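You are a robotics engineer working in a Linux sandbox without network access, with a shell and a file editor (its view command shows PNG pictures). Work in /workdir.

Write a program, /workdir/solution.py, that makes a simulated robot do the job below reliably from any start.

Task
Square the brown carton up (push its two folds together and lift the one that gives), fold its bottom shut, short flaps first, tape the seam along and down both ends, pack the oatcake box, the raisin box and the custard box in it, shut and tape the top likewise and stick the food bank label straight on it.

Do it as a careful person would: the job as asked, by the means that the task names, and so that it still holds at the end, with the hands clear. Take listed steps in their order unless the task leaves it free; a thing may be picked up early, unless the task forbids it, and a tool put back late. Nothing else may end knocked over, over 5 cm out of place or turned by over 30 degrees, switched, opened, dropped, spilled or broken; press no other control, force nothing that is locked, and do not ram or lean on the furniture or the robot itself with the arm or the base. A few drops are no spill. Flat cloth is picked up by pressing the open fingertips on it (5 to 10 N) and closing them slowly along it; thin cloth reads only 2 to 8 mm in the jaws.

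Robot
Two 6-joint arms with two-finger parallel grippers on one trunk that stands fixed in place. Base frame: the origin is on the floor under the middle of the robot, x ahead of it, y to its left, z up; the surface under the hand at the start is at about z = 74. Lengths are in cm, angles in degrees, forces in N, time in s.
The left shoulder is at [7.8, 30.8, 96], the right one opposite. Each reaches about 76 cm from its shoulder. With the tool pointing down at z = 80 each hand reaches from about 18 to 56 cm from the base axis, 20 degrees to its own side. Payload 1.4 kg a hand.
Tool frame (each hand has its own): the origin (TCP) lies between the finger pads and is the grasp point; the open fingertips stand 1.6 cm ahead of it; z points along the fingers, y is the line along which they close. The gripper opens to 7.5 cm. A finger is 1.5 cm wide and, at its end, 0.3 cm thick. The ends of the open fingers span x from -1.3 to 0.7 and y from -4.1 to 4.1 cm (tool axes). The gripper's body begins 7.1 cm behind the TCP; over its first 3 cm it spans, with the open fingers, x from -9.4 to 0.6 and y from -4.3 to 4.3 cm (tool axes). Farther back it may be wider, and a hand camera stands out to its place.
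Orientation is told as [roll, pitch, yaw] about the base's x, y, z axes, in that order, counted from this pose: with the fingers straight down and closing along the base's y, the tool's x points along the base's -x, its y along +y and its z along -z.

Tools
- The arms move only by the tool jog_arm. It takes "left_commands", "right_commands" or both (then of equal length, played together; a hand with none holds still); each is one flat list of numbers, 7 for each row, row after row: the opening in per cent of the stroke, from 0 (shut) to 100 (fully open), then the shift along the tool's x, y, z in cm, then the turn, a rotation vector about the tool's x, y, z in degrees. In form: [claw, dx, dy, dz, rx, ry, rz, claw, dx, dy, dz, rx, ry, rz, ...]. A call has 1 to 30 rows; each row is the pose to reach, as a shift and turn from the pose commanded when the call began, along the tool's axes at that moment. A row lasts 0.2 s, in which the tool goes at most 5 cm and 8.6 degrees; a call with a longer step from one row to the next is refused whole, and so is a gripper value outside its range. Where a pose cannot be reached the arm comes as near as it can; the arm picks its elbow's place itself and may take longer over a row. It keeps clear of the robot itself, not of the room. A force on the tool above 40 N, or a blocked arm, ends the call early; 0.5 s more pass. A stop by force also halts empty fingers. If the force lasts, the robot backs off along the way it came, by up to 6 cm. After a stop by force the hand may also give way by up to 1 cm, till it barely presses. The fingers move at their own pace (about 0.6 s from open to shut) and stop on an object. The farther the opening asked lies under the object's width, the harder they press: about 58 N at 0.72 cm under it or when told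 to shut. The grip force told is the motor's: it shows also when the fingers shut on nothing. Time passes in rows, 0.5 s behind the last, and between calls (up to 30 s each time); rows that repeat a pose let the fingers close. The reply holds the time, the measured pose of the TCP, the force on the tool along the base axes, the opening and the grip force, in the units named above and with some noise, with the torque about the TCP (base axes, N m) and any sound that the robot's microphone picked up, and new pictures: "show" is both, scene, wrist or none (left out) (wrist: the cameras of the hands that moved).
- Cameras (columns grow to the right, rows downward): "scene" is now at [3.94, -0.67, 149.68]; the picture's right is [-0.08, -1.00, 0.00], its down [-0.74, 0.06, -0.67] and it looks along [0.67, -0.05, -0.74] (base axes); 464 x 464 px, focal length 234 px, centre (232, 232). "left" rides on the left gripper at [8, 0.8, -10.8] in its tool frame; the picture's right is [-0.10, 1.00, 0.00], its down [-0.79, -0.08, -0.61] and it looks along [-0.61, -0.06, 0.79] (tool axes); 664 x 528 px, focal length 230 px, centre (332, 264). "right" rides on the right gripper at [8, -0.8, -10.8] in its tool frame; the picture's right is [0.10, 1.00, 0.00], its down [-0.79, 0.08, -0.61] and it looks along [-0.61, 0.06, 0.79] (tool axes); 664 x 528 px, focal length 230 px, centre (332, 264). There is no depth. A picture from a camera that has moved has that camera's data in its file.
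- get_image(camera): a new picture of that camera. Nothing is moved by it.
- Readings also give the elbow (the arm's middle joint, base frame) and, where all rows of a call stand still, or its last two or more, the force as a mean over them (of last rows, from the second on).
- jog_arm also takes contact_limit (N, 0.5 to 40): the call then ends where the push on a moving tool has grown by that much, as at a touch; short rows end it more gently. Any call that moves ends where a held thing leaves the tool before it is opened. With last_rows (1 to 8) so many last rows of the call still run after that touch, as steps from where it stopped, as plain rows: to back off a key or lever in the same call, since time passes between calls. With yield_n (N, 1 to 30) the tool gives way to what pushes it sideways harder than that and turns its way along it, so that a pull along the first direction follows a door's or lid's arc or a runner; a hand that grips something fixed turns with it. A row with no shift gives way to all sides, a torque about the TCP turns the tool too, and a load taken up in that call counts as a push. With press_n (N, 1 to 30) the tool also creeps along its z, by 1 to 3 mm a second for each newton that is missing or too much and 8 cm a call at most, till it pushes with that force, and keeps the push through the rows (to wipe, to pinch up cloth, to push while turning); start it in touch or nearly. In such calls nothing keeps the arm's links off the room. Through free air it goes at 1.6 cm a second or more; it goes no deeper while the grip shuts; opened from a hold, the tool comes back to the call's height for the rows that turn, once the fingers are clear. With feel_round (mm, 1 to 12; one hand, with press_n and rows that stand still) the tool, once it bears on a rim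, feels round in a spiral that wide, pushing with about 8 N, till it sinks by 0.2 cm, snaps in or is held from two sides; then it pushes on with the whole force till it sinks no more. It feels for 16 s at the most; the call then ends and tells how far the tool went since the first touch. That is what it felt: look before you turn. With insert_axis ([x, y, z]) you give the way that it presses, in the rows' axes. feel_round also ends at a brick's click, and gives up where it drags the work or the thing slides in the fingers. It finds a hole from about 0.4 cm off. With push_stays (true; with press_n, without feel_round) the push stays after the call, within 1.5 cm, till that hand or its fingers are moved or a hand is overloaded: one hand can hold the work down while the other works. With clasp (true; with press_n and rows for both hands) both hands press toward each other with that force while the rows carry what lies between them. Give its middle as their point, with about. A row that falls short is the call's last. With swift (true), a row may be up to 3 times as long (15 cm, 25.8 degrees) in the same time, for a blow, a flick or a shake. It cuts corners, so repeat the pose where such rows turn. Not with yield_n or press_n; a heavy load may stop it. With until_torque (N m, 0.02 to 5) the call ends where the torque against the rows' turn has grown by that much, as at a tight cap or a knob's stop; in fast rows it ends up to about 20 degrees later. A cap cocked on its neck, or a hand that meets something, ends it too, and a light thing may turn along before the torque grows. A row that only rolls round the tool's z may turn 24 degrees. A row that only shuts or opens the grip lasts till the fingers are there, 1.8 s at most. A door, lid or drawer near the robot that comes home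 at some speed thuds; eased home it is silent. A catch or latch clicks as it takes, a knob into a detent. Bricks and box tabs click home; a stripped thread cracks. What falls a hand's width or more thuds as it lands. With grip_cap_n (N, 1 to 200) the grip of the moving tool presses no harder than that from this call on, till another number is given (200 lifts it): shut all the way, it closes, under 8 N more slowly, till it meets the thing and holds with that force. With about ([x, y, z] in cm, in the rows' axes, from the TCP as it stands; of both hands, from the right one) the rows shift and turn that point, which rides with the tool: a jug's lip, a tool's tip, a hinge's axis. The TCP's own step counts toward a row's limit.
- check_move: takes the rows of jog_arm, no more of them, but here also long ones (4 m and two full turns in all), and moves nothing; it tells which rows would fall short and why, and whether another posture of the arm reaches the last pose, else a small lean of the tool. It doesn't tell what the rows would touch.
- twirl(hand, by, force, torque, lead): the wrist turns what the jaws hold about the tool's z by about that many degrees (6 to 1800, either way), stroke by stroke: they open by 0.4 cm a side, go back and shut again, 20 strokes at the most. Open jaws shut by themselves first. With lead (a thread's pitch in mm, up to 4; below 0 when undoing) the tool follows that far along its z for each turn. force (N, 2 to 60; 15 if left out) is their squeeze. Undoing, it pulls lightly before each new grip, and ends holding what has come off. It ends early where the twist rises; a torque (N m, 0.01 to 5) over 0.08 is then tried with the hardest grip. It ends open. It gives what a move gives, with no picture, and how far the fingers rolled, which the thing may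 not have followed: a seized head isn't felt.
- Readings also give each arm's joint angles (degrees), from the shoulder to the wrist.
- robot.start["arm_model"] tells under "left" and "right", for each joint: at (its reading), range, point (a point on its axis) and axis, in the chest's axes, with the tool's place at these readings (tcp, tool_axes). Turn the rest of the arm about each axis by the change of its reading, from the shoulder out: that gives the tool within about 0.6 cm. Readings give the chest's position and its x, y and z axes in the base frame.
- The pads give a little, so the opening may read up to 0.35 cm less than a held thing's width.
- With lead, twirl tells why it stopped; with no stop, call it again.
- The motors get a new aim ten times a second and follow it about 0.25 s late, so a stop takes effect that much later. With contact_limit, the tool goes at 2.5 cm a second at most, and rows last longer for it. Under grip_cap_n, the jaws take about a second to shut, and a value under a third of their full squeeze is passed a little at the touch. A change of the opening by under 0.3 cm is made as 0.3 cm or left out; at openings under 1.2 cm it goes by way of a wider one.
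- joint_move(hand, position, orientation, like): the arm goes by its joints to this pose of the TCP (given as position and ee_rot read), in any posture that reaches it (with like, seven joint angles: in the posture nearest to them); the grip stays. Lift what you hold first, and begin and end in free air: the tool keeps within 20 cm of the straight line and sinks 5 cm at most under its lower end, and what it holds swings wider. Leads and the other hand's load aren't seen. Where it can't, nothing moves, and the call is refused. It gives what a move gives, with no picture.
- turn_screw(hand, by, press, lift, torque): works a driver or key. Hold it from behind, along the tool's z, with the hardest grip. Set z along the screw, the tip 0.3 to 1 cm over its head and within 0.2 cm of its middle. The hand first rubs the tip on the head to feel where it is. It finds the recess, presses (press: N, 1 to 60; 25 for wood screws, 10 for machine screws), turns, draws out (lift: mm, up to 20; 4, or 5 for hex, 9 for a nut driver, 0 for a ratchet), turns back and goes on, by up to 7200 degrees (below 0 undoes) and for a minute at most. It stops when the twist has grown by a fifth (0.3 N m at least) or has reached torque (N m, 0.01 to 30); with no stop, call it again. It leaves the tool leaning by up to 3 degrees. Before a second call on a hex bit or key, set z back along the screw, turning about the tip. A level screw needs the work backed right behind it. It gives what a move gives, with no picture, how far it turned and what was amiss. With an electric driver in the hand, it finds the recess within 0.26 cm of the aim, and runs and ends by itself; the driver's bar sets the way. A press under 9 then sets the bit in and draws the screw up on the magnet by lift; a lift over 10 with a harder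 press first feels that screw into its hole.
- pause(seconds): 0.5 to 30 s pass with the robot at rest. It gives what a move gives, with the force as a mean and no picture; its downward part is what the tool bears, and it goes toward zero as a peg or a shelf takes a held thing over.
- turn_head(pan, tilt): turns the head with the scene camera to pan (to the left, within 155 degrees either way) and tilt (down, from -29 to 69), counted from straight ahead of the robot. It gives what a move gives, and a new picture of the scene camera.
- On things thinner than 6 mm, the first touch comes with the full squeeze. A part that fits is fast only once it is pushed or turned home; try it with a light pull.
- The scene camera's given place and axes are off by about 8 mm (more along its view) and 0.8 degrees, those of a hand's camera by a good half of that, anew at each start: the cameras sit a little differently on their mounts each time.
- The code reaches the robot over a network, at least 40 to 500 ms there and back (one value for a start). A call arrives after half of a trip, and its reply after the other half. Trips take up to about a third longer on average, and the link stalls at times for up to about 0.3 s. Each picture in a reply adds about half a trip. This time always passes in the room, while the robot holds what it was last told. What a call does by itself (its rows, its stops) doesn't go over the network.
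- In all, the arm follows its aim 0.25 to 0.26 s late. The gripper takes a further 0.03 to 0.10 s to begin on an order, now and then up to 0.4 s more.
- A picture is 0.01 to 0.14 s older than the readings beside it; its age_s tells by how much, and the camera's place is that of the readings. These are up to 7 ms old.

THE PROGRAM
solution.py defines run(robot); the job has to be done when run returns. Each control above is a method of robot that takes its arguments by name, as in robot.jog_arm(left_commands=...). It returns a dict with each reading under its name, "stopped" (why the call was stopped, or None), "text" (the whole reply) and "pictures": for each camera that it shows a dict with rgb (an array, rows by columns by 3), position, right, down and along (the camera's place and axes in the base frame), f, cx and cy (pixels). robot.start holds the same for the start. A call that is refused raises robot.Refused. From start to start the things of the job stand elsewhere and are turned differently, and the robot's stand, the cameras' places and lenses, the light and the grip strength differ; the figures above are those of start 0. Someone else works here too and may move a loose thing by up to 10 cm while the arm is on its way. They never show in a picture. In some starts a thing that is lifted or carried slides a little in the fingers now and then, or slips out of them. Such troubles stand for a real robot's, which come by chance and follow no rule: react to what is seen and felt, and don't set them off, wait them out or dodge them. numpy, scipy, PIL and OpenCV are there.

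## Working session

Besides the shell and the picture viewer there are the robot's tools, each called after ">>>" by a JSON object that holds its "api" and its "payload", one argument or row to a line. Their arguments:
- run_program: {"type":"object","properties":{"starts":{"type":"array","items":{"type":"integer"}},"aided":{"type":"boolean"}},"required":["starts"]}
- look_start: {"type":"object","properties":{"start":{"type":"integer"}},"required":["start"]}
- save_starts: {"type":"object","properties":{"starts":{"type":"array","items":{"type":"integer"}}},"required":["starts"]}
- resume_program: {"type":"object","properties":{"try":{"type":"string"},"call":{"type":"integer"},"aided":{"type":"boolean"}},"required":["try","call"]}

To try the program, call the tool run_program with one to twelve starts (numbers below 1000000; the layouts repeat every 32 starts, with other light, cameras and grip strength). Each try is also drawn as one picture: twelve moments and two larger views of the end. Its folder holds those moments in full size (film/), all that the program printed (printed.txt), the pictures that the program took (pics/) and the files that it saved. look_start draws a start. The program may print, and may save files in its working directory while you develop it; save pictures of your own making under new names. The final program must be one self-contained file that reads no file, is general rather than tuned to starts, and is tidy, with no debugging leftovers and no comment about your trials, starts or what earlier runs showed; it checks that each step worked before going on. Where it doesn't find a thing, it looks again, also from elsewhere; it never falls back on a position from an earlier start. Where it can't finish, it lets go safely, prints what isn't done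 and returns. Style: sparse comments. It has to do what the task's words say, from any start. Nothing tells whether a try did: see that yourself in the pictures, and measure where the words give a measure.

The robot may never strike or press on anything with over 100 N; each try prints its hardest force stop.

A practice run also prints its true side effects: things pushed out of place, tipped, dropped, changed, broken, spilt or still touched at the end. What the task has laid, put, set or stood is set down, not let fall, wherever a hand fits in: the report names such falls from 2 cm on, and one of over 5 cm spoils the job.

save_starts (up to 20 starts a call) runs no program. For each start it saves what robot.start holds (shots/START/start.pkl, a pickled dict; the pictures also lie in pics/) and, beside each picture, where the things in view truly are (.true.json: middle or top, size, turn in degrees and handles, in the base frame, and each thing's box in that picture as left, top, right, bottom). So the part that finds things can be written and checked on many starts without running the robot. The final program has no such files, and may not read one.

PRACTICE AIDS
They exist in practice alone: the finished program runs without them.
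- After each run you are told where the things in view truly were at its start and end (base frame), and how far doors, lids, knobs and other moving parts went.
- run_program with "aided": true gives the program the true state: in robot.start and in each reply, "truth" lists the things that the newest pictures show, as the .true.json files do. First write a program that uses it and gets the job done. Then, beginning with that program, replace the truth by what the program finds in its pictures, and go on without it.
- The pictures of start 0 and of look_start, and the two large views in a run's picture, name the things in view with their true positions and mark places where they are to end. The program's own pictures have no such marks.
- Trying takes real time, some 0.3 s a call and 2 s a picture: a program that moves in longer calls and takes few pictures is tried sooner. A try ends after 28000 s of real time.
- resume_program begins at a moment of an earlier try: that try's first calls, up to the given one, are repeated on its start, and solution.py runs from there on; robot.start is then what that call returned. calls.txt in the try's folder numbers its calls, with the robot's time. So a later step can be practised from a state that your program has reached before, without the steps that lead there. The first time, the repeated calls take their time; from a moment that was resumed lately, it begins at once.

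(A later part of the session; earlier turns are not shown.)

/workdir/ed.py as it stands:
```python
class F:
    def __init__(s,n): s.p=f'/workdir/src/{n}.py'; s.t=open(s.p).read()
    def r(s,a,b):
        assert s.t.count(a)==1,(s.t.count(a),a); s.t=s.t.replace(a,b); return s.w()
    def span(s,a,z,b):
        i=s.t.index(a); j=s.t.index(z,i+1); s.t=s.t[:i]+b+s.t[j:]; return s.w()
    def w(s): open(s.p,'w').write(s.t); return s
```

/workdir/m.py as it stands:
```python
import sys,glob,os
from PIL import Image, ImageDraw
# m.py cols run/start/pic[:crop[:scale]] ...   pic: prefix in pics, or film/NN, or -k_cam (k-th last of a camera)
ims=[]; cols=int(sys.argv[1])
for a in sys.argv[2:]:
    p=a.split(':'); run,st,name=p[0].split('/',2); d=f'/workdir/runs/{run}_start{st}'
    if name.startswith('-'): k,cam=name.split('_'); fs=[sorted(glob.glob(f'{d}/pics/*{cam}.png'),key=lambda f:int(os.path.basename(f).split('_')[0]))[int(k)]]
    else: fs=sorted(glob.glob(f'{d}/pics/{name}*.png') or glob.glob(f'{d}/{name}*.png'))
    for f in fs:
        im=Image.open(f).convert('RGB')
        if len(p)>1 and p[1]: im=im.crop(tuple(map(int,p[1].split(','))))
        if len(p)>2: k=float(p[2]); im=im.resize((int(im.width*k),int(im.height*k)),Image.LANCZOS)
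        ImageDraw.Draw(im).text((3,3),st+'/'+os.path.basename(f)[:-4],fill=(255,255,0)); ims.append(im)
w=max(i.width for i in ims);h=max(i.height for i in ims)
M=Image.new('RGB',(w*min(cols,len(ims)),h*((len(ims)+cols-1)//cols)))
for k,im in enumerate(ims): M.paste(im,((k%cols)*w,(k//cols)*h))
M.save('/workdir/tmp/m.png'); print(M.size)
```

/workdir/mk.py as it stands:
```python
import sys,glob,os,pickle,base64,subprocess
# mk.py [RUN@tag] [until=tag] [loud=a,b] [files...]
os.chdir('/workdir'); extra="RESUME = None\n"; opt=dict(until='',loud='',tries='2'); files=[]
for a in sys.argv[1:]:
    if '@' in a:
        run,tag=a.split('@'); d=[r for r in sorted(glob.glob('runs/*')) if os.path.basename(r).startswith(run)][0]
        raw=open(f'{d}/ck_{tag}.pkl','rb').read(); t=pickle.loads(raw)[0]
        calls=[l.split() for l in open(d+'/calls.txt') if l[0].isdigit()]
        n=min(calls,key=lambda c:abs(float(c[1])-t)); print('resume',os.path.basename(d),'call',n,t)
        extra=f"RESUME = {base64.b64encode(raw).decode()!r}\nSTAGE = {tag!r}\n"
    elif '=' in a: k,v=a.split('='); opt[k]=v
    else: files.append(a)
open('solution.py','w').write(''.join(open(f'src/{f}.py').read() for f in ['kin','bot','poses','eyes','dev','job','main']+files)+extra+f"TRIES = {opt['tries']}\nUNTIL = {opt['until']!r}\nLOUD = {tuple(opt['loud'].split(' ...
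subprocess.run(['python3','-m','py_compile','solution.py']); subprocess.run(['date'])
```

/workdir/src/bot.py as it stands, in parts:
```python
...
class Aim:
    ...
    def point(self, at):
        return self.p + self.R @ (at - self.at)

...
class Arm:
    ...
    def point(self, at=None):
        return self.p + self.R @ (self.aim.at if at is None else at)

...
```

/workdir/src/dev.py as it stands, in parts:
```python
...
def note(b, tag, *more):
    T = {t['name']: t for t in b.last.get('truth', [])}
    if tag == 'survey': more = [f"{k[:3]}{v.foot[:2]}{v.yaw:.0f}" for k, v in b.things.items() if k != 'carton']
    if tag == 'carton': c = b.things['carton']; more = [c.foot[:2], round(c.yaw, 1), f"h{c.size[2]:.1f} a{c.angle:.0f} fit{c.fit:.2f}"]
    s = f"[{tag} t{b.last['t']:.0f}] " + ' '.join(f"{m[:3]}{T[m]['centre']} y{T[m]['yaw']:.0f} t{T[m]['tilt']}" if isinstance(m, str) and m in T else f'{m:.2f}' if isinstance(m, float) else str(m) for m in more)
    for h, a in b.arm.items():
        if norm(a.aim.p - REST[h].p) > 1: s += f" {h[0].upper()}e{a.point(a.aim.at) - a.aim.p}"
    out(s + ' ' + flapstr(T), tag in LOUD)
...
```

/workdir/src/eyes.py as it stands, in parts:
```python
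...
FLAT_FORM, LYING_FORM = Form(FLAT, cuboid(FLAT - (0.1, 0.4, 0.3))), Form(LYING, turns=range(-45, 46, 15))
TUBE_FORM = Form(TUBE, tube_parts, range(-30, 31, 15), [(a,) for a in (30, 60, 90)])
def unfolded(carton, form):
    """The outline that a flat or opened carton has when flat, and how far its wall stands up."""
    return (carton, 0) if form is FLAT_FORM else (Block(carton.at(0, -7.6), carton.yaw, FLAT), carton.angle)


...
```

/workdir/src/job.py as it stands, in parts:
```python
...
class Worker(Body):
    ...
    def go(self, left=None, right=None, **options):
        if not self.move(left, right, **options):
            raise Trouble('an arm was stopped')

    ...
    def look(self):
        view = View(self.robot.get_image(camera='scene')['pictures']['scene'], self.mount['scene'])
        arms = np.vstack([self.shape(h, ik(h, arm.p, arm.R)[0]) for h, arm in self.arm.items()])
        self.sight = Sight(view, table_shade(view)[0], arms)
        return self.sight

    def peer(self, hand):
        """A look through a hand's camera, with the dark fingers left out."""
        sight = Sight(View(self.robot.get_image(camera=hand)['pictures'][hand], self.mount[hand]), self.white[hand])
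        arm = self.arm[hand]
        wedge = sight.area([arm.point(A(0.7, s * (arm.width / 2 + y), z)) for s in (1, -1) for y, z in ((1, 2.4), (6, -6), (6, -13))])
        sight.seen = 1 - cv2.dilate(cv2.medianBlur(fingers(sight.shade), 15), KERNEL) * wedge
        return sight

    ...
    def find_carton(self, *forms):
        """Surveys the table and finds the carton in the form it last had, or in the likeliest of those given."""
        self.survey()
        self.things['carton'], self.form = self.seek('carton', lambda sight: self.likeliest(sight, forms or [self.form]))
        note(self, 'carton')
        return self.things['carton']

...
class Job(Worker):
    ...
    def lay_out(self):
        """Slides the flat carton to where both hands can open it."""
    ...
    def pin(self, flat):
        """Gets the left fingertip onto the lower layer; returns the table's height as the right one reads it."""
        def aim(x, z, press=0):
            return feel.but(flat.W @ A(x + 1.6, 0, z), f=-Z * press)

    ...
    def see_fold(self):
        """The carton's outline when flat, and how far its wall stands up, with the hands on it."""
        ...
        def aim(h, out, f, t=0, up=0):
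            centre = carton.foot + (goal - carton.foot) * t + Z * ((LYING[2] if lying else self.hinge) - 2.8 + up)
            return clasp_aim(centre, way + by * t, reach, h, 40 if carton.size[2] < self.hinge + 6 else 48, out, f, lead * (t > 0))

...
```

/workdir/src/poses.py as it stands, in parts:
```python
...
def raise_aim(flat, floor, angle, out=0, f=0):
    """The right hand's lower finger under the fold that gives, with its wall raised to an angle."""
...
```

```bash
cd /workdir && cat src/eyes.py; for s in 8 21 25 30; do grep -B1 -E "== long" runs/108_start$s/full.txt | grep carton; done
```

```text
# ---------------------------------------------------------------- vision

PLATE_EDGES = 16.35, -8.2, 44.1, 85
KERNEL = np.ones((5, 5), np.uint8)


class View:
    """A picture with its camera."""

    def __init__(self, picture, mount=(0, 0, 0, 0, 0, 0)):
        self.rgb = np.asarray(picture['rgb'], np.float32)
        R = Rot.from_matrix(np.column_stack([picture[k] for k in ('right', 'down', 'along')])).as_matrix()
        self.R, self.p = R @ rotv(mount[3:]), A(*picture['position']) + R @ A(*mount[:3])
        self.f, self.centre = picture['f'], A(picture['cx'], picture['cy']) - 0.5

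    def pixels(self, points):
        q = (np.asarray(points) - self.p) @ self.R
        return self.centre + self.f * q[..., :2] / np.maximum(q[..., 2:], 0.5)

    def onto(self, pixels, z):
        """Where the rays through these pixels meet a level."""
        d = (np.asarray(pixels) - self.centre) / self.f
        d = np.concatenate([d, np.ones_like(d[..., :1])], -1) @ self.R.T
        return self.p + d * (z - self.p[2]) / np.minimum(d[..., 2:], -0.01)


def sample(image, pixels):
    grid = np.float32(pixels).reshape(len(pixels), -1, 2)
    return cv2.remap(image, grid, None, cv2.INTER_LINEAR, borderMode=cv2.BORDER_REPLICATE).reshape(pixels.shape[:-1] + image.shape[2:])


def grid(xs, ys, z):
    return np.stack(np.meshgrid(xs, ys, [z], indexing='ij'), -1)[:, :, 0]


def find_mount(picture):
    """How the scene camera sits off its given pose, from the edges of the robot's own dark base plate."""
    front, back, side, level = PLATE_EDGES
    edges = [(A(front, y, level), X) for y in np.arange(-38, 39, 1.5)]
    edges += [(A(back, s * y, level), -X) for y in np.arange(14, 39, 1.0) for s in (1, -1)]
    edges += [(A(x, s * side, level), Y * s) for x in np.r_[-6.5:0:0.4, 13.8:15.3:0.3] for s in (1, -1)]
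    points, outward = np.array(edges).transpose(1, 0, 2)
    mount, t = np.zeros(6), np.linspace(-1, 1, 81)
    for reach in (3.5, 1.6, 1.2):
        view = View(picture, mount)
        pixels = view.pixels(points[:, None] + outward[:, None] * t[:, None] * reach)
        grey = sample(view.rgb.mean(2), pixels)
        dark, light = np.median(grey[:, :15], 1), np.percentile(grey[:, -25:], 60, 1)
        k = (grey > (dark + light)[:, None] / 2).argmax(1)
        good = (light > dark * 1.5) & (dark < np.median(dark) * 1.4) & (k > 5)
        found = pixels[np.arange(len(k)), k][good]

        def misfit(m):
            off = ((View(picture, m).onto(found, level) - points[good]) * outward[good]).sum(1)
            return np.r_[off / (1 + np.abs(off) * 4) ** 0.5 / 0.6, m / A(0.5, 0.5, 1.2, 0.6, 0.6, 0.6)]

        mount = least_squares(misfit, mount).x
    return mount


def table_shade(view):
    """The table's own colour as it drifts across the picture, and on the whole."""
    h, w = view.rgb.shape[:2]
    pixels = view.pixels(grid(np.arange(22, 78, 1.5), np.arange(-70, 46, 1.5), TABLE)).reshape(-1, 2)
    pixels = pixels[((pixels > 0) & (pixels < (w - 1, h - 1))).all(1)]
    colour = np.log(sample(cv2.blur(view.rgb, (3, 3)), pixels) + 1)
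    low, high = pixels.min(0), pixels.max(0)

    def terms(p):
        u, v = np.moveaxis((np.clip(p, low, high) - low) / (high - low) - 0.5, -1, 0)
        return np.stack([u * 0 + 1, u, v, u * u, u * v, v * v], -1)

    white = np.median(colour[colour[:, 2] >= np.percentile(colour[:, 2], 60)], 0)
    colour -= white
    k, M = np.zeros((6, 3)), terms(pixels)
    for limit in (0.2, 0.12, 0.07, 0.05):
        off = colour - M @ k
        good = (np.abs(off.mean(1)) < limit * 1.5) & (np.ptp(off, axis=1) < limit * 0.7)
        k = np.linalg.solve(M[good].T @ M[good] + np.diag([0.1, 0.3, 0.3, 0.6, 0.6, 0.6]), M[good].T @ colour[good])
    return np.exp(white + terms(np.stack(np.meshgrid(np.arange(w), np.arange(h)), -1)) @ k), np.exp(white + colour[good].mean(0))


def ramp(v, low, high):
    return np.clip((v - low) / (high - low), 0, 1)


def colours(shade):
    """How much each pixel looks like each of the job's materials, from 0 to 1."""
    r, g, b = np.moveaxis(shade, -1, 0)
    total = r + g + b + 0.25
    red, yellow = (r - g) / total, (g - b) / total
    warm = ramp(red + yellow, 0.02, 0.115) * ramp(yellow - 0.25 * red, -0.01, 0.015)
    raisin = ramp(yellow - red, 0.04, 0.1) * ramp(yellow, 0.04, 0.09)
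    return {'oatcake box': ramp(-red - yellow, 0.03, 0.11) * ramp(-yellow, 0.01, 0.04),
            'raisin box': raisin,
            'custard box': ramp(red, 0.02, 0.07) * ramp(-yellow - 0.1 * red, -0.005, 0.012),
            'red': ramp(red - yellow, 0.07, 0.16) * ramp(yellow + 0.12 * red, -0.005, 0.012),
            'card': warm * (1 - raisin),
            'warmth': red + yellow,
            'dark': ramp(total, 3, 1.4) * ramp(red + yellow, 0.04, 0.02),
            'table': ramp(total, 2.5, 2.9) * ramp(np.abs(red) + np.abs(yellow), 0.04, 0.025) * ramp(red, -0.02, -0.008)}


def blobs(mask, join=1):
    """The pixels of each patch in a mask, largest first."""
    solid = np.uint8(mask > 0.5)
    count, labels = cv2.connectedComponents(cv2.dilate(solid, np.ones((join, join), np.uint8)))
    return sorted((np.argwhere((labels == i) & (solid > 0))[:, ::-1] for i in range(1, count)), key=len, reverse=True)


def fingers(shade):
    mask = colours(shade)
    return np.uint8((shade.max(2) < 0.5) & (mask['dark'] > 0.7) & (mask['oatcake box'] < 0.5))


def find_hand_mount(picture, white, arm):
    """How a hand's camera sits off its given place, from the tips of the open fingers."""
    view = View(picture)
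    dark = cv2.medianBlur(fingers(cv2.blur(view.rgb, (3, 3)) / np.float32(white)), 5)
    tips, found = [arm.point(A(0.15, s * 4, 1.6)) for s in (1, -1)], []
    for u, v in np.int32(view.pixels(tips)):
        pixels = max(blobs(dark[v - 22:v + 45, u - 30:u + 30]), key=len, default=np.zeros((1, 2)))
        found.append(pixels[pixels[:, 1] < pixels[:, 1].min() + 3].mean(0) + (u - 30, v - 22))
    fit = least_squares(lambda m: np.r_[(View(picture, (*m, 0, 0, 0)).pixels(tips) - found).ravel(), m * 2], np.zeros(3))
    return np.r_[fit.x * (fit.cost < 25), 0, 0, 0]


def paint(shape, outlines, zoom=1, holes=0):
    """Fills the hulls of some sets of pixels; the last ones may be holes."""
    canvas = np.zeros(shape[:2], np.uint8)
    for i, pixels in enumerate(outlines):
        points = np.int32(np.clip((np.asarray(pixels) + 0.5) * zoom - 0.5, -9e3, 9e3) * 16)
        cv2.fillConvexPoly(canvas, cv2.convexHull(points), int(i < len(outlines) - holes), shift=4)
    return canvas


def match(view, mask, model, starts, steps, seen, holes=0):
    """Moves a model of convex solids until its outline fits a mask; returns its numbers and the share that fits."""
    pixels = np.vstack([view.pixels(solid) for start in starts for solid in model(*start)])
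    margin = max(np.ptp(pixels, axis=0).max() * 0.3, 8)
    low = np.int32(np.clip(pixels.min(0) - margin, 0, A(*mask.shape[::-1]) - 2))
    high = np.int32(np.maximum(pixels.max(0) + margin, low + 2))
    window = np.s_[low[1]:high[1], low[0]:high[0]]
    zoom = int(np.clip(380 / (high - low).max(), 1, 6))
    gain = (2 * mask[window] - 1) * seen[window]
    gain = cv2.resize(cv2.GaussianBlur(np.float32(gain), (0, 0), 0.9), None, fx=zoom, fy=zoom)

    def cover(numbers):
        return paint(gain.shape, [view.pixels(solid) - low for solid in model(*numbers)], zoom, holes)

    def score(numbers):
        canvas = cover(numbers)
        return cv2.mean(gain, canvas)[0] * cv2.countNonZero(canvas)

    def climb(numbers, sizes):
        best = score(numbers)
        for size in sizes:
            for _ in range(12):
                moves = [numbers + s * size * step for step in np.diag(steps) for s in (1, -1)]
                moves += [(a + b) - numbers for a, b in combinations(sorted(moves, key=score)[-3:], 2)]
                top, move = max(((score(m), m) for m in moves), key=lambda m: m[0])
                if top <= best:
                    break
                best, numbers = top, move
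        return best, numbers

    rough = sorted((A(*start) for start in starts), key=score)[-3:]
    numbers = climb(max((climb(start, (1, 0.5)) for start in rough), key=lambda m: m[0])[1], (0.25, 0.12, 0.06))[1]
    inside, patch = cover(numbers) > 0, gain > 0
    return numbers, (inside & patch).sum() / max((inside & (gain < 0) | patch).sum(), 1)


def filled(mask, pixels):
    """A patch with its print and its holes filled in."""
    hull = paint(mask.shape, [pixels])
    return np.maximum(mask * cv2.dilate(hull, np.ones((3, 3), np.uint8)), cv2.erode(hull, np.ones((3, 3), np.uint8)))


def cuboid(size):
    return lambda x, y, yaw: [Block((x, y, TABLE), yaw, size - A(0.5, 0.5, 0)).corners()]


def drum(gun, radius, levels):
    return [gun.at(HUB[0] + radius * cos(a), HUB[1] + radius * sin(a), z) for a in range(0, 360, 30) for z in levels]


def red_parts(x, y, yaw):
    gun = Gun((x, y, TABLE), yaw)
    return [drum(gun, 3.7, [5.6]), Block(gun.at(0.4, 0, 1.6), yaw, (12.4, 2.1, 2.6)).corners()]


def feeder_parts(x, y, yaw):
    """The feeder's body, and the white part of the label on it."""
    label = Block((x, y, TABLE), yaw, LABEL)
    return [Block(label.at(2.6), yaw, FEEDER).corners(), Block(label.at(-1.1, 0, 7.5), yaw, (9.2, 7.6, 0)).corners()]


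def tube_parts(x, y, yaw, angle):
    tube, angle = Block((x, y, TABLE), yaw, TUBE), max(angle, 15)
    return [[tube.at(u, v - up * cos(angle), up * sin(angle) + 0.4 * (up > 0)) for u in (-12.3, 12.3) for v in (-11.1, 11.1) for up in (0, 15.2)]]


class Form:
    """A state of the carton: its size, and a model of its outline with the numbers to try."""

    def __init__(self, size, model=None, turns=range(-90, 90, 15), more=((),)):
        self.size, self.model, self.starts = size, model or cuboid(size), [(yaw, *m) for yaw in turns for m in more]


def standing(hinge, short, long):
    def parts(x, y, yaw):
        body = Block((x, y, TABLE), yaw, (2 * WIDE - 0.1, 2 * LONG - 0.1, hinge + 0.2))
        flaps = [[body.at(s * (WIDE - r * sin(long)), v, hinge + r * cos(long)) for v in (-11, 11) for r in (0, FLAP)] for s in (1, -1)]
        flaps += [[body.at(u, s * (LONG - r * sin(short)), hinge + r * cos(short)) for u in (-7.5, 7.5) for r in (0, 7)] for s in (1, -1)]
        return [body.corners(), *flaps]

    return Form(A(2 * WIDE + 0.4, 2 * LONG + 0.4, hinge + max(FLAP * cos(long), 0.3)), parts)


FLAT_FORM, LYING_FORM = Form(FLAT, cuboid(FLAT - (0.1, 0.4, 0.3))), Form(LYING, turns=range(-45, 46, 15))
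TUBE_FORM = Form(TUBE, tube_parts, range(-30, 31, 15), [(a,) for a in (30, 60, 90)])


def unfolded(carton, form):
    """The outline that a flat or opened carton has when flat, and how far its wall stands up."""
    return (carton, 0) if form is FLAT_FORM else (Block(carton.at(0, -7.6), carton.yaw, FLAT), carton.angle)


class Sight:
    """What one picture shows of the job's things; the finders give None for what they can't make out."""

    def __init__(self, view, white, arms=()):
        self.view, self.shade = view, view.rgb / np.float32(white)
        self.mask = colours(self.shade)
        self.seen = np.ones(view.rgb.shape[:2], np.uint8)
        for *centre, radius in arms:
            depth = (A(*centre) - view.p) @ view.R[:, 2]
            if depth > radius:
                cv2.circle(self.seen, tuple(map(int, view.pixels(A(*centre)))), int(view.f * (radius + 0.7) / depth + 1), 0, -1)

    def area(self, points):
        return paint(self.seen.shape, [self.view.pixels(points)])

    def share(self, kind, points):
        return sample(self.mask[kind], self.view.pixels(np.array(points)))

    def patches(self, kind, region, least, join=0.3, seen=1):
        """Patches of a material within a region, at least so many square cm large."""
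        def scale(p):
            return max((p - self.view.p) @ self.view.R[:, 2], 5) / self.view.f

        found = blobs(self.mask[kind] * self.area(region.corners()) * self.seen * seen, int(join / scale(region.foot)) + 1)
        return [p for p in found if len(p) * scale(self.view.onto(p.mean(0), TABLE + 3)) ** 2 > least]

    def table(self):
        """The table's front and left edge."""
        xs, ys = np.arange(45, 15, -0.25), np.arange(38, 75, 0.25)
        front = cv2.blur(self.share('table', grid(xs, np.arange(-55, 44, 0.25), TABLE)), (48, 3))
        edge = xs[np.argmin(front.max(1) > 0.8)] + 0.6
        side = self.share('table', grid(np.arange(edge + 3, edge + 45), ys, TABLE))
        return edge, ys[np.argmin(side.mean(0) > 0.35)] - 0.3

    def box(self, name, region):
        for pixels in self.patches(name, region, 10, 2)[:2]:
            x, y, _ = self.view.onto(pixels.mean(0), TABLE + 2.5)
            starts = [(x, y, yaw) for yaw in range(0, 180, 15)]
            (x, y, yaw), fit = match(self.view, filled(self.mask[name], pixels), cuboid(BOXES[name]), starts, (0.6, 0.6, 8), self.seen)
            if fit > 0.7:
                return Block((x, y, TABLE), wrap(yaw, 180), BOXES[name])
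        return None

    def gun(self, region):
        patches = self.patches('red', region, 5)[:3]
        places = [self.view.onto(p.mean(0), TABLE + 4.5) for p in patches]
        starts = [(*a[:2], heading(b - a) - 12) for a, b in permutations(places, 2)]
        starts += [(*(a - rotv(Z * yaw) @ X * 6)[:2], yaw) for a in places for yaw in range(-180, 180, 20)]
        if starts:
            mask = self.mask['red'] * cv2.dilate(paint(self.seen.shape, patches), KERNEL)
            (x, y, yaw), fit = match(self.view, mask, red_parts, starts, (1, 1, 5), self.seen)
            if fit > 0.65:
                return Gun((x, y, TABLE), wrap(yaw))
        return None

    def label(self, region):
        """The label on its feeder."""
        seen = self.seen * (self.mask['card'] < 0.5)
        for pixels in self.patches('dark', region, 50, 0.8)[:3]:
            x, y, _ = self.view.onto(pixels.mean(0), TABLE + 4)
            starts = [(x - 2, y, a) for a in range(-60, 61, 15)]
            mask = self.mask['dark'] * cv2.dilate(paint(seen.shape, [pixels]), KERNEL)
            (x, y, yaw), fit = match(self.view, mask, feeder_parts, starts, (1, 1, 8), seen, 1)
            white = self.area(feeder_parts(x, y, yaw)[1])
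            if fit > 0.6 and cv2.mean(seen, white)[0] > 0.7 and cv2.mean(mask, white * seen)[0] < 0.4:
                return Block((x, y, TABLE), yaw, LABEL)
        return None

    def card(self, region, gun, form, guess=None):
        """The carton in a given form, with how well that fits; what the gun's roll covers is left out."""
        seen = self.seen * (1 - self.area(drum(gun, 6.2, (0, 5.8)))) if gun else self.seen
        patches = self.patches('card', region, 60, 0.3, seen)
        if not patches:
            return None
        x, y, _ = guess.foot if guess else self.view.onto(patches[0].mean(0), TABLE + form.size[2] / 2)
        near = self.area(Block((x, y, TABLE), 0, (46, 54, form.size[2])).corners())
        mask = cv2.morphologyEx(self.mask['card'] * near, cv2.MORPH_CLOSE, KERNEL)
        starts = [(x + u, y + v, *start) for start in form.starts for u, v in ((-2, 0), (1, 0), (0, 4), (0, -4))]
        if guess:
            starts = [(*guess.foot[:2], guess.yaw, *start[1:]) for start in form.starts[-1:]]
        numbers = match(self.view, mask, form.model, starts, (1.5, 1.5, 6, 6)[:len(starts[0])], seen)[0]
        outline = paint(seen.shape, [self.view.pixels(part) for part in form.model(*numbers)])
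        patch = np.zeros_like(seen)
        patch[tuple(patches[0].T[::-1])] = 1
        agreed = outline * np.maximum(cv2.dilate(np.uint8(mask > 0.5), KERNEL[:3, :3]), cv2.erode(outline, KERNEL, iterations=2))
        carton = Block((*numbers[:2], TABLE), wrap(numbers[2], 180), form.size)
        carton.angle, carton.fit = numbers[-1], (agreed * seen).sum() / max((np.maximum(patch, outline) * seen).sum(), 1)
        return carton

    def tape(self, points, bare):
        """Which points look browner than the bare card does."""
        return self.share('warmth', points) > max(np.median(self.share('warmth', bare)), 0.08) * 1.24

    def taped(self, carton, height, side):
        """The share of one half of the seam that has tape on both its sides."""
        def strip(*xs):
            return [[carton.at(x, side * y, height) for x in xs] for y in np.arange(0.3, 10.1, 0.5)]

        return np.all([self.tape(strip(0.8 * s, 1.1 * s, 1.4 * s), strip(-5.5, 5.5)).any(1) for s in (1, -1)], 0).mean()

    def tape_down(self, carton, hinge):
        """How far the tape reaches down the right end wall."""
        def strip(*xs):
            return [[carton.at(x, -LONG, hinge + z) for x in xs] for z in np.arange(1, -6, -0.2)]

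        return (self.tape(strip(*np.arange(-6, 6, 0.2)), strip(-5.5, 5.5)[15:]).sum(1) * 0.2 > 3).sum() * 0.2

    def roller(self, guess):
        """The middle of the roller, from the strip of tape that runs over it."""
        xs, ys = np.arange(-6, 6, 0.15), np.arange(4.5, -4.5, -0.15)
        strip = self.share('card', grid(xs, ys, 1.4) + guess)
        wide = strip.sum(0) * 0.15 > 2.5
        k = np.argmax(wide[1:] > wide[:-1]) + 1
        run = strip[:, k + 3:k + 9].mean(1) if 1 < k < len(ys) - 9 else xs * 0
        if not 3.5 < run.sum() * 0.15 < 7:
            return None
        return guess + A(xs @ run / run.sum(), ys[k] - 1.8, 0)

    def label_end(self, guess, side):
        """The free end of the held label, against the card below it; the hand is on the given side."""
        xs, ys = np.arange(-6, 6, 0.15), np.arange(-4, 4, 0.15)
        paper = 1 - self.share('card', [[guess.at(x, side * y) for y in ys] for x in xs])
        k = np.argmax(paper.sum(0) * 0.15 > 4.5)
        run = paper[:, k + 2:k + 6].mean(1) if 0 < k < len(ys) - 9 else xs * 0
        if not 6 < run.sum() * 0.15 < 9.5:
            return None
        middle = xs @ run / run.sum() - 0.5
        rows = np.abs(xs - middle) < 3.1
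        slope, y = np.polyfit(xs[rows] - middle, side * (ys[k + 8] - paper[rows, :k + 8].sum(1) * 0.15), 1)
        return Block(guess.at(middle, y), guess.yaw + heading((1, slope)), LABEL)

    def stuck_label(self, carton, place):
        def model(x, y, yaw):
            return [Block((x, y, place.foot[2]), yaw, (LABEL[1], LABEL[0], 0)).corners()]

        top = self.area(Block(place.foot, place.yaw, (2 * WIDE - 1, 2 * LONG - 1.6, 0)).corners())
        (x, y, yaw), fit = match(self.view, 1 - self.mask['card'], model, [(*place.foot[:2], place.yaw)], (0.6, 0.6, 4), top)
        return Block((x, y, place.foot[2]), yaw, LABEL) if fit > 0.65 else None
[carton t267] [40.7 1.7] -6.00 h22.2 a-6 fit0.99 lw=87
[carton t767] [39.6 -0.7] -1.10 h15.1 a-1 fit0.99 
[carton t288] [42.1 0.4] -7.90 h22.2 a-8 fit1.00 
[carton t899] [41.1 -1.9] 4.40 h15.1 a4 fit0.99 
[carton t414] [41.  1.3] -13.50 h22.2 a-14 fit0.99 
[carton t303] [42.7 -0.6] 1.10 h22.2 a1 fit0.99 
```

```bash
cd /workdir && for s in 1 2 5 8 17 21 25 26 29 30 31; do echo == $s; awk '/== room/,/== square/' runs/108_start$s/full.txt | grep -E "^\[(lay|pin|under|raised|bent)|square_up|!" | cut -c1-130; done
```

```text
== 1
[lay t104] [51. -26. 74.] 0 1.40 0.97 
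[pin t122] 1.17 1.05 Le[-0.1 -0.3 0.3] Re[0.2 0.1 1. ] lw=2
[pin t129] 1.18 1.03 Le[-0.2 -0.6 0.3] Re[0.2 0.1 1. ] lw=2
[pin t136] 1.09 1.04 Le[-0.1 -0.8 0.3] Re[0.2 0.1 1. ] lw=2
[pin t143] 1.12 1.09 Le[0.3 -1.1 0.4] Re[0.2 0.1 1. ] lw=2
[pin t150] -0.03 0.06 Le[-0.7 -0.4 -0.6] Re[0.2 0.1 1. ] lw=2
square_up: found no hold on the lower layer
[lay t163] [51. -26. 74.] 0 1.40 -24.24 
[lay t184] [51. -26. 74.] 0 1.40 1.54 
[pin t200] 1.16 0.96 Le[-0.2 -0.4 0.3] Re[0.1 0.1 0.9] lw=2
[pin t207] 0.42 0.36 Le[-0.4 -0.2 -0.3] Re[0.1 0.1 0.9] lw=2
[pinned t209] [3.  0.1 -20. ] Le[-0.7 -0. -0.9] Re[0.1 0.1 0.9] lw=2
[under t212] -1.31 Le[-0.7 0. -0.9] Re[0.1 -0.7 -0.2] lw=3
[raised t217] Le[-0.6 0.2 -0.9] Re[-1.8 2.2 0.1] fbf=-3 lw=67
[bent t222] 135 Le[-0.6 0.2 -0.9] Re[-0.6 0.5 -0.4] lw=135
== 2
[lay t98] [41. -12. 74.] 0 1.26 -15.90 
[lay t115] [41. -12. 74.] 0 1.26 0.72 
[pin t129] 0.88 0.23 Le[-0.2 -0.4 -0.3] Re[-0.1 0.  0.9] lw=2
[pinned t131] [3. -0. -20.] Le[-0.3 -0.4 -0.6] Re[-0.1 0.  0.9] lw=2
[under t134] -1.31 Le[-0.3 -0.4 -0.6] Re[-0.1 -0.7 -0.3] lw=3
[raised t138] Le[0.2 -0.8 -0.9] Re[-0.2 2.2 0.8] lw=2
square_up: the fold did not come up
[lay t153] [41. -10. 74.] 0 1.26 -4.00 
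[lay t168] [41. -10. 74.] 0 1.26 0.90 
[pin t181] 0.82 0.25 Le[-0.1 -0.5 -0.2] Re[-0.1 0.  0.8] lw=2
[pinned t183] [3.  0.1 -20. ] Le[-0.2 -0.4 -0.5] Re[-0.1 0.  0.8] lw=2
[under t186] -1.57 Le[-0.2 -0.4 -0.5] Re[-0.2 -0.4 -0.3] lw=2
[raised t191] Le[-0.1 -0.4 -0.5] Re[-2.  1.3 0.1] fbf=-2 lw=62
square_up: lost sight of the carton
square_up: the carton has moved
== 5
[lay t96] [45. -14. 74.] 10 1.54 -4.00 
[lay t112] [45. -14. 74.] 10 1.54 0.31 
[lay t127] [45. -14. 74.] 10 1.50 0.99 
[pin t141] 0.48 0.26 Le[-0.3 0. -0.2] Re[0.2 -0.  1.1] lw=2
[pinned t142] [3.  0.5 -20. ] Le[-0.4 0.1 -0.4] Re[0.1 -0.  1.1] lw=2
[under t145] -1.72 Le[-0.4 0.1 -0.4] Re[0.1 -0.3 -0.3] lw=3
[raised t150] Le[-0.4 0.1 -0.4] Re[-2.1 1.8 0. ] fbf=-2 lw=67
[bent t154] 135 Le[-0.3 0.1 -0.4] Re[-0.4 0.5 0.2] lw=135
== 8
[lay t97] [41. -6. 74.] 0 1.27 -3.81 
[lay t114] [41. -6. 74.] 0 1.27 0.74 
[pin t127] 0.64 0.23 Le[-0.3 0. -0.2] Re[-0.1 0.  1. ] lw=2
[pinned t129] [3.  -0.2 -20. ] Le[-0.4 0.1 -0.4] Re[-0.1 0.  1. ] lw=2
[under t132] -1.47 Le[-0.4 0.1 -0.4] Re[-0.2 -0.5 -0.3] lw=2
[raised t136] Le[-0.4 0.1 -0.4] Re[-1.3 1.4 0.1] fbf=-2 lw=64
[bent t141] 135 Le[-0.3 0.1 -0.4] Re[-0.5 0.8 0.1] lw=135
== 17
[lay t106] [40. -10. 74.] 5 1.05 -3.94 
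[lay t130] [40. -10. 74.] 5 1.05 1.01 
[pin t150] 0.71 0.24 Le[-0.1 -0.3 -0.3] Re[-0.1 0.  1. ] lw=2
[pinned t151] [3.  0.2 -18. ] Le[-0.3 -0.4 -0.3] Re[-0.1 0.  1. ] lw=2
[under t154] -1.01 Le[-0.3 -0.3 -0.3] Re[0.1 -1. -0.1] lw=2
[raised t159] Le[-0.2 -0.6 -0.6] Re[-0.5 2.2 0.8] fbf=2 lw=2
square_up: the fold did not come up
  ! t163 left hand out of reach, approached as far as the arm can: row 15 (row 15: the arm would meet the other arm; short by 0.4 
square_up: the carton has moved
square_up: the carton has moved
== 21
[lay t79] [48. -14. 74.] 0 1.40 -4.62 
[lay t98] [48. -14. 74.] 0 1.40 1.16 
[pin t113] 0.74 0.23 Le[-0.5 0.1 -0.3] Re[0.1 -0.  1. ] lw=2
[pinned t114] [3.  -0.1 -20. ] Le[-0.6 0.2 -0.4] Re[0.2 -0.  1. ] lw=2
[under t118] -0.84 Le[-0.6 0.2 -0.4] Re[0.1 -1.2 -0.1] lw=2
[raised t123] Le[-0.5 0.2 -0.4] Re[-1.8 1.7 0. ] fbf=-3 lw=63
[bent t128] 135 Le[-0.4 0.2 -0.4] Re[-0.4 1.1 -0. ] lw=135
== 25
[lay t121] [41. -6. 74.] 0 1.27 -10.72 
[lay t142] [41. -6. 74.] 0 1.27 0.91 
[pin t159] 0.65 0.26 Le[-0.1 -0.4 -0.3] Re[-0.1 0.1 0.5] lw=2
[pinned t160] [3.  0. -20.] Le[-0.2 -0.3 -0.6] Re[-0.1 0.1 0.5] lw=2
[under t164] -1.30 Le[-0.2 -0.3 -0.6] Re[-0.1 -0.7 -0.2] lw=3
  ! t168 stopped in row 14 (left hand): the force on the tool passed its limit at 40 N (the readings are from after the stop); the
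square_up: an arm was stopped
[lay t180] [42. -4. 74.] 0 1.41 -3.64 
[lay t197] [42. -4. 74.] 0 1.41 1.02 
[pin t213] 0.64 0.14 Le[-0.4 -0.1 -0.4] Re[-0.1 -0.  0.5] lw=2
[pinned t215] [3.  0. -20.] Le[-0.5 -0.1 -0.6] Re[-0. -0.  0.5] lw=2
[under t219] -1.02 Le[-0.5 -0.1 -0.6] Re[0.2 -1. -0.1] lw=2
[raised t224] Le[-0.5 -0.1 -0.6] Re[-1.3 1.5 0.2] fbf=-2 lw=63
[bent t230] 135 Le[-0.5 -0.1 -0.7] Re[-0.5 0.9 0.3] lw=135
square_up: lost sight of the carton
== 26
[lay t84] [51. -26. 74.] 0 1.40 -3.66 
[lay t104] [51. -26. 74.] 0 1.40 1.59 
[pin t120] 1.15 0.94 Le[-0.3 -0.1 0.3] Re[0. -0.  1.6] lw=2
[pin t126] 0.17 0.03 Le[-0.4 0. -0.6] Re[0. -0.  1.6] lw=2
[pin t133] 0.67 0.26 Le[-0.5 0.2 -0.3] Re[0. -0.  1.6] lw=2
[pinned t134] [3.  0.1 -20. ] Le[-0.7 0.4 -0.7] Re[0. -0.  1.6] lw=2
[under t138] -1.09 Le[-0.7 0.5 -0.7] Re[0. -0.9 -0.3] lw=3
[raised t143] Le[-0.7 0.6 -0.9] Re[-0.9 2.8 0.5] lw=25
square_up: the fold did not come up
[pin t177] 0.51 -0.04 Le[-0.7 0.1 -0.6] Re[0.3 -0.  1.4] lw=24
[pin t183] 1.05 0.21 Le[-0.7 -0.1 -0.3] Re[0.4 0.2 1.5] fbf=2 ltf=-4 lw=20
[pinned t185] [3.  0.2 -20. ] Le[-0.9 -0. -0.5] Re[0.4 0.2 1.4] ltf=-4 lw=20
[under t188] 0 Le[-0.9 0. -0.5] Re[0. -0.2 0.1] fbf=2 ltf=-3 lw=22
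[raised t194] Le[-0.9 0. -0.5] Re[-1.8 2.3 -0.2] fbf=-3 lw=68 rbf=4
[bent t199] 135 Le[-0.8 0.1 -0.5] Re[-9.5 -1.8 -2. ] bbf=-4 fbf=5 lbf=3 lw=135
== 29
[lay t87] [43. -10. 74.] 0 1.22 -4.00 
[lay t106] [43. -10. 74.] 0 1.22 1.27 
[pin t122] 0.64 0.23 Le[-0.4 -0.1 -0.2] Re[0. -0.  0.5] lw=2
[pinned t123] [3.  0.1 -20. ] Le[-0.7 -0.1 -0.3] Re[0.1 -0.  0.5] lw=2
[under t126] -0.90 Le[-0.7 -0.1 -0.3] Re[0.5 -1.1 0.2] lw=4
[raised t132] Le[-0.6 -0.1 -0.3] Re[-1.6 1.4 0.2] fbf=-3 lw=61
[bent t137] 135 Le[-0.6 -0.1 -0.3] Re[-0.3 1.3 0. ] lw=135
== 30
[lay t55] [49. -18. 74.] 0 1.33 -3.79 
[lay t73] [49. -18. 74.] 0 1.32 0.58 
[lay t90] [49. -18. 74.] 0 1.39 1.65 
[pin t104] 0.77 0.15 Le[-0.5 0.1 -0.4] Re[0.1 -0.  1.3] lw=2
[pinned t106] [3.  0. -20.] Le[-0.4 0.2 -0.5] Re[0.1 -0.  1.3] lw=2
[under t109] -0.78 Le[-0.4 0.2 -0.5] Re[-0.1 -1.2 -0.2] lw=2
[raised t114] Le[-0.4 0.3 -0.6] Re[-2.  1.9 -0.1] fbf=-3 lw=65
[bent t119] 135 Le[-0.3 0.3 -0.6] Re[-0.3 1.1 0.2] lw=135
== 31
[lay t84] [50. -26. 74.] 0 1.65 -27.41 
[lay t104] [49. -26. 74.] 0 1.65 1.65 
[pin t120] 0.94 0.94 Le[-0.5 -0.2 -0. ] Re[0.1 -0.  0.7] lw=2
[pin t126] 0.88 0.99 Le[-0.5 -0.3 0. ] Re[0.1 -0.  0.7] lw=2
[pin t133] 0.85 1.05 Le[-0.2 -0.5 0.1] Re[0.1 -0.  0.7] lw=2
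[pin t139] -0.17 0.03 Le[-1. -0.1 -0.9] Re[0.1 -0.  0.7] lw=2
[pin t146] 0.21 0.31 Le[-0.6 0.1 -0.6] Re[0.1 -0.  0.7] lw=2
[pinned t147] [3.  0.1 -20. ] Le[-0.9 0.3 -1.2] Re[0.1 -0.  0.7] lw=2
[under t150] -0.36 Le[-0.9 0.3 -1.2] Re[0.4 -1.7 0.1] lw=4
[raised t155] Le[-0.8 0.4 -1.2] Re[-2.2 1.6 -0.5] fbf=-4 ftf=2 lw=61
[bent t160] 135 Le[-0.7 0.5 -1.2] Re[-0.4 1.1 -0.1] lw=135
```

```bash
cd /workdir && python3 - <<'E'
from ed import F
f=F('job')
f.r("bare, x, up = self.left.point()[2], 1.0, 0.55","bare, x, up = self.left.point()[2], 1.0, np.interp(flat.foot[1], [-24, -16], [0.3, 0.45])")
f.r("            self.go(aim(x, z + 1.5))\n","            self.go([aim(x, z + 2), aim(x - 2.6, z + 2)], step=1)\n")
f.r("(0.7 if thickness < 0.55 else 0.45)","(0.7 if thickness < 0.55 else 0.85)")
E
cat > src/x1.py <<'E'

def square_up(self):
    flat, angle = unfolded(self.find_carton(FLAT_FORM, TUBE_FORM), self.form)
    self.lay_out()
    flat = self.things['carton']
    floor = self.pin(flat)
    flat, angle = self.see_fold()
    self.peer('left'); self.peer('right')
    self.go(right=[raise_aim(flat, floor + 0.25, max(angle - 20, 0), out) for out in (2, -2.4)], step=0.6)
    touch = (self.right.aim.p - self.right.point()) @ flat.W @ Y - 2 if angle < 5 else 0
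    self.peer('left'); self.peer('right'); self.look()
    note(self, 'under', touch, floor, 'brown carton', self.left.force, self.right.force)
    for a in (0, 3, 10, 20, 30):
        self.go(right=raise_aim(flat, floor, a, touch * (1 - a / 90), 6), step=1.2)
        if a in (3, 20): self.peer('left'); self.peer('right'); self.look()
        note(self, 'raised', a, 'brown carton', self.left.force, self.right.force)
    raise SystemExit
Job.square_up = square_up
E
python3 mk.py 108_start17@room x1 loud=pin,pinned,under,raised until=square tries=1
```

```text
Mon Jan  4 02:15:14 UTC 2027
resume 108_start17 call ['63', '106.0', 's', 'jog_arm'] 106.0
```

>>> {"api": "resume_program", "payload": {
  "try": "108_start17",
  "call": 63,
  "aided": true
}}

```text
start 17: the program ran to its end; ended at 164 s after 34 calls; force stops 0; side effects: none; picture: runs/109_start17/film.png
truly, at the start (base frame, cm): brown carton middle [32.6, -13.0, 74.2], turned -89.0 degrees; oatcake box middle [25.5, 7.2, 76.0], turned -102.0 degrees; brown carton inside top [28.1, -13.1, 81.8], turned -89.0 degrees; raisin box middle [37.7, 6.2, 75.8], turned -94.0 degrees; custard box middle [53.7, 10.7, 76.1], turned 171.0 degrees; food bank label middle [54.4, -7.9, 81.5], turned -88.0 degrees; brown carton left wall middle [32.5, -9.5, 74.8], turned to 2.0 degrees (shut 90.0, open 0.0); brown carton left bottom flap middle [24.0, -9.6, 74.8], turned to 0.0 degrees (shut 90.0, open 0.0); brown carton front bottom flap middle [23.7, -13.1, 74.2], turned to 0.0 degrees (shut 90.0, open 0.0); brown carton back wall middle [32.8, -28.0, 75.1], turned to 178.0 degrees (shut 90.0, open 0.0); brown carton back bottom flap middle [24.0, -28.1, 75.1], turned to 0.0 degrees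 (shut 90.0, open 0.0); brown carton left top flap middle [41.0, -9.3, 74.8], turned to 0.0 degrees (shut 90.0, open 0.0); brown carton front top flap middle [41.5, -12.8, 74.2], turned to 0.0 degrees (shut 90.0, open 0.0); brown carton back top flap middle [41.7, -27.8, 75.1], turned to 0.0 degrees (shut 90.0, open 0.0); label feeder middle [57.0, -7.8, 77.7], turned -88.0 degrees
truly, at the end (base frame, cm): brown carton middle [42.3, -0.6, 74.2], turned -93.0 degrees; oatcake box middle [31.5, 31.7, 76.0], turned 3.0 degrees; brown carton inside top [37.9, -0.3, 81.9], turned -93.0 degrees; raisin box middle [43.1, 39.0, 75.8], turned -87.0 degrees; custard box middle [31.2, 39.9, 76.1], turned -177.0 degrees; food bank label middle [59.8, -7.7, 81.5], turned -89.0 degrees; brown carton front bottom flap middle [33.5, -0.1, 74.2], turned to -0.2 degrees (shut 90.0, open 0.0); brown carton left bottom flap middle [34.0, 3.4, 74.8], turned to 0.4 degrees (shut 90.0, open 0.0); brown carton back bottom flap middle [32.6, -15.1, 75.2], turned to -0.8 degrees (shut 90.0, open 0.0); brown carton right bottom flap middle [32.8, -18.6, 74.5], turned to 0.5 degrees (shut 90.0, open 0.0); brown carton left wall middle [42.5, 2.9, 74.8], turned to 2.0 degrees (shut 90.0, open 0.0); brown carton back wall middle [41.5, -15.5, 75.1], turned to 178.0 degrees (shut 90.0, open 0.0); brown carton back top flap middle [50.4, -16.0, 75.1], turned to -0.4 degrees (shut 90.0, open 0.0); brown carton front top flap middle [51.2, -1.0, 74.2], turned to 0.3 degrees (shut 90.0, open 0.0); brown carton left top flap middle [51.0, 2.5, 74.8], turned to -0.1 degrees (shut 90.0, open 0.0); label feeder middle [62.4, -7.6, 77.7], turned -89.0 degrees
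truly, parts that move: brown carton left wall turns from 90 (shut) to 0 (open) degrees: 2 at the start, 2 to 4.4 on the way, 2 at the end; brown carton left bottom flap turns from 90 (shut) to 0 (open) degrees: 0 at the start, 0 to 0.4 on the way, 0.4 at the end; brown carton front bottom flap turns from 90 (shut) to 0 (open) degrees: 0 at the start, -0.2 to 0.1 on the way, -0.2 at the end; brown carton back wall turns from 90 (shut) to 0 (open) degrees: 178 at the start, 175.6 to 178 on the way, 178 at the end; brown carton back bottom flap turns from 90 (shut) to 0 (open) degrees: 0 at the start, -0.9 to 2.1 on the way, -0.8 at the end; brown carton left top flap turns from 90 (shut) to 0 (open) degrees: 0 at the start, -0.1 to 0 on the way, -0.1 at the end; brown carton front top flap turns from 90 (shut) to 0 (open) degrees: 0 at the start, 0 to 0.3 on the way, 0.3 at the end; brown carton back top flap turns from 90 (shut) to 0 (open) degrees: 0 at the start, -0.4 to 0 on the way, -0.4 at the end
[pin t151] 0.72 0.25 Le[-0.2 -0.2 -0.3] Re[-0. -0. 1.] lw=2
[pinned t152] [3.  0.2 -18. ] Le[-0.3 -0.2 -0.4] Re[-0. -0. 1.] lw=2
[under t156] -1.03 0.39 bro[41.0, -3.1, 74.2] y-90 t0 [-2.3 -1.8 16.3] [1.6 -7.6 1.6] Le[-0.3 -0.2 -0.4] Re[0. -1. -0.1] lw=2
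[raised t158] 0 bro[41.0, -3.1, 74.2] y-90 t0 [-2.3 -2.1 17.3] [-1.5 -1.5 0.6] Le[-0.3 -0.2 -0.4] Re[-0.1 0.3 0.2] lw=2
[raised t159] 3 bro[41.0, -3.1, 74.2] y-90 t0 [-2.8 -2.1 16.3] [0.7 -5.2 -1.3] Le[-0.3 -0.2 -0.4] Re[-0.1 0.4 -0.1] lw=4
[raised t161] 10 bro[41.1, -2.9, 75.0] y-89 t3 [-2.2 -2.8 16.1] [4.3 -6.2 -9. ] Le[-0.1 -0.2 -0.3] Re[0.3 0.1 -1. ] bbf=2 lw=4
[raised t162] 20 bro[40.4, -2.3, 79.5] y-87 t23 [-3. -1.3 15.6] [3.7 -7.1 -8.6] Le[-0.1 -0.1 -0. ] Re[1. -0.5 -1.4] bbf=2 lw=4
[raised t164] 30 bro[42.3, -0.6, 74.2] y-93 t0 [-2.6 -1.6 17.6] [1.1 -1.5 -1.8] Le[-0.2 -0.4 -0.6] Re[-1.3 2.1 0.7] lw=2
```

```bash
cd /workdir && python3 m.py 3 109/17/-3_right 109/17/-2_right 109/17/-1_right 109/17/-3_left 109/17/-1_left 109/17/-1_scene:120,100,400,320:2.37
```

```text
(1992, 1056)
```

View /workdir/tmp/m.png

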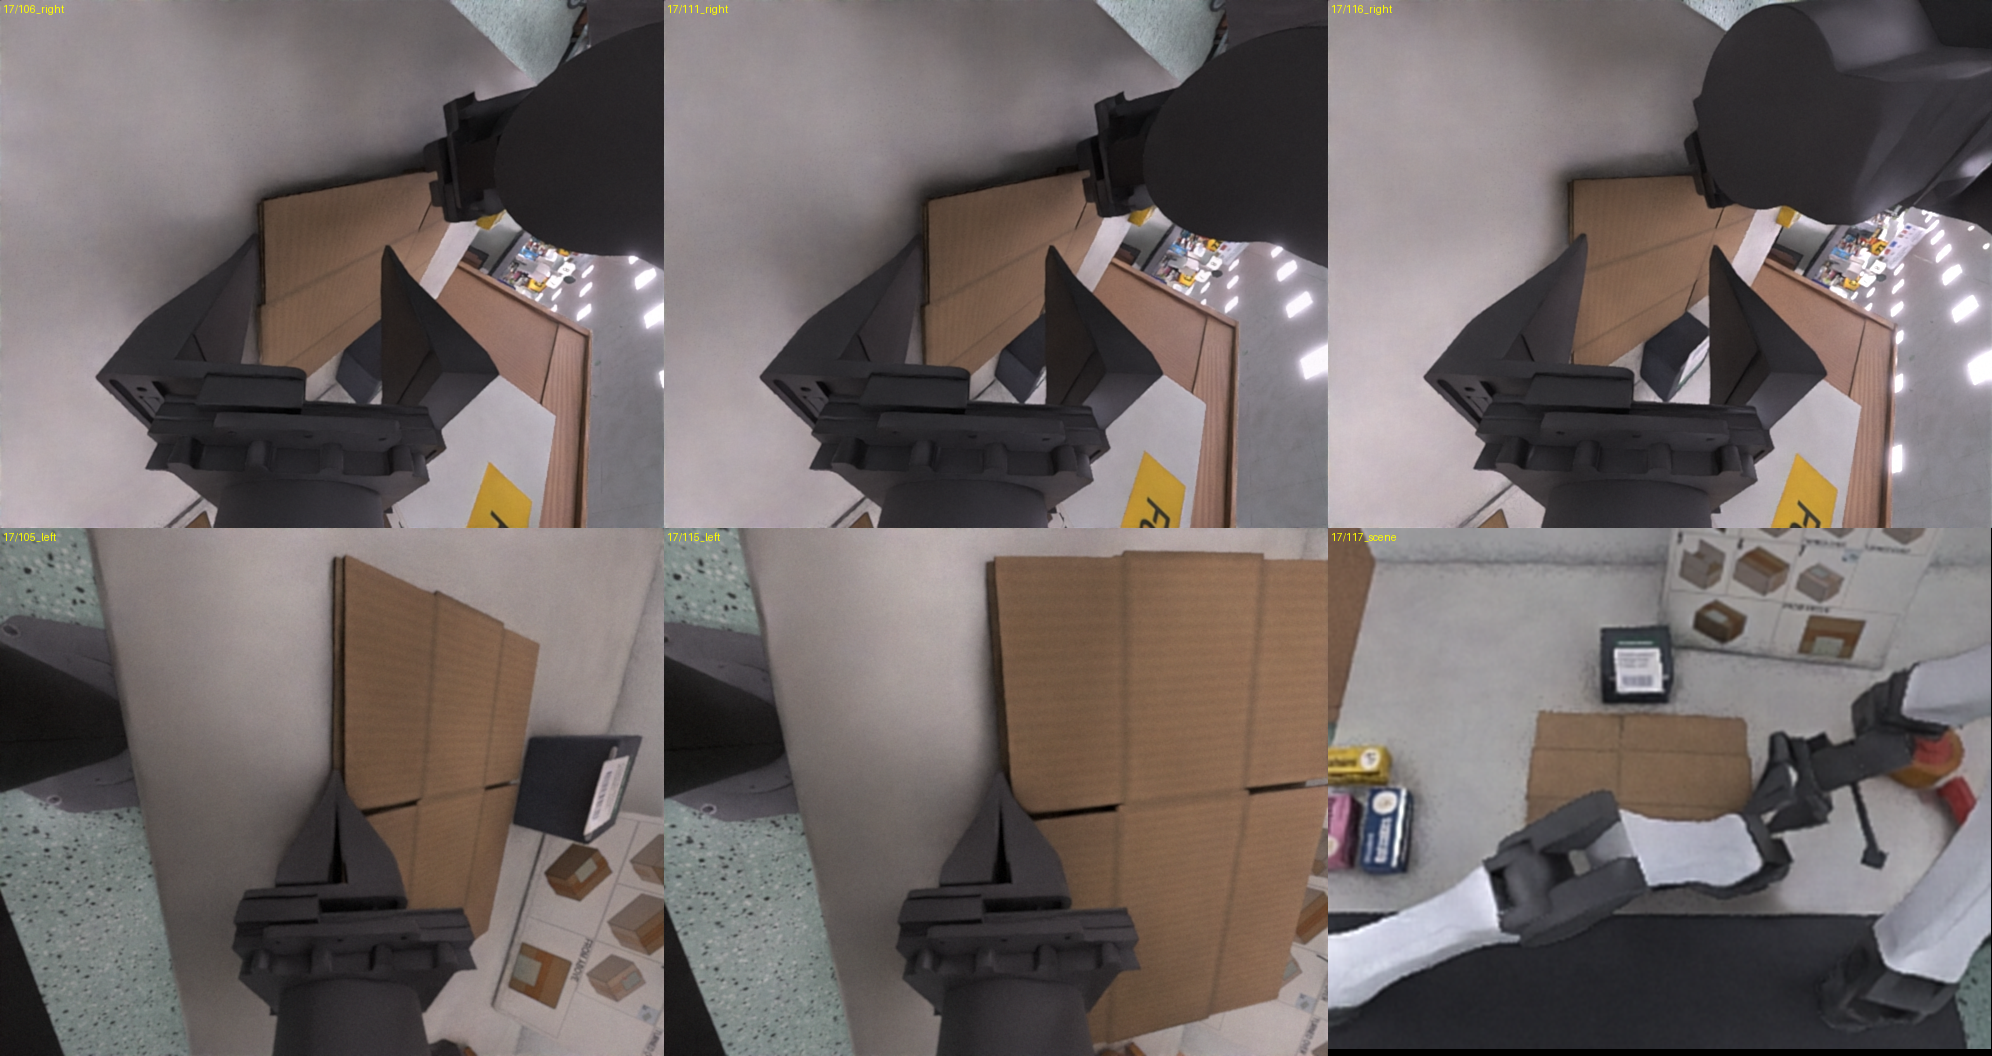

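```bash
cd /workdir && sed -i 's/for a in (0, 3, 10, 20, 30):/for a in (0, 3, 6, 10, 14, 20, 30, 45):/; s/if a in (3, 20): self.peer(.left.); self.peer(.right.); self.look()/self.peer("right")/' src/x1.py && python3 mk.py 108_start21@room x1 loud=pin,pinned,under,raised until=square tries=1
```

```text
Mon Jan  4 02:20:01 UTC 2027
resume 108_start21 call ['49', '79.2', 's', 'jog_arm'] 79.2
```

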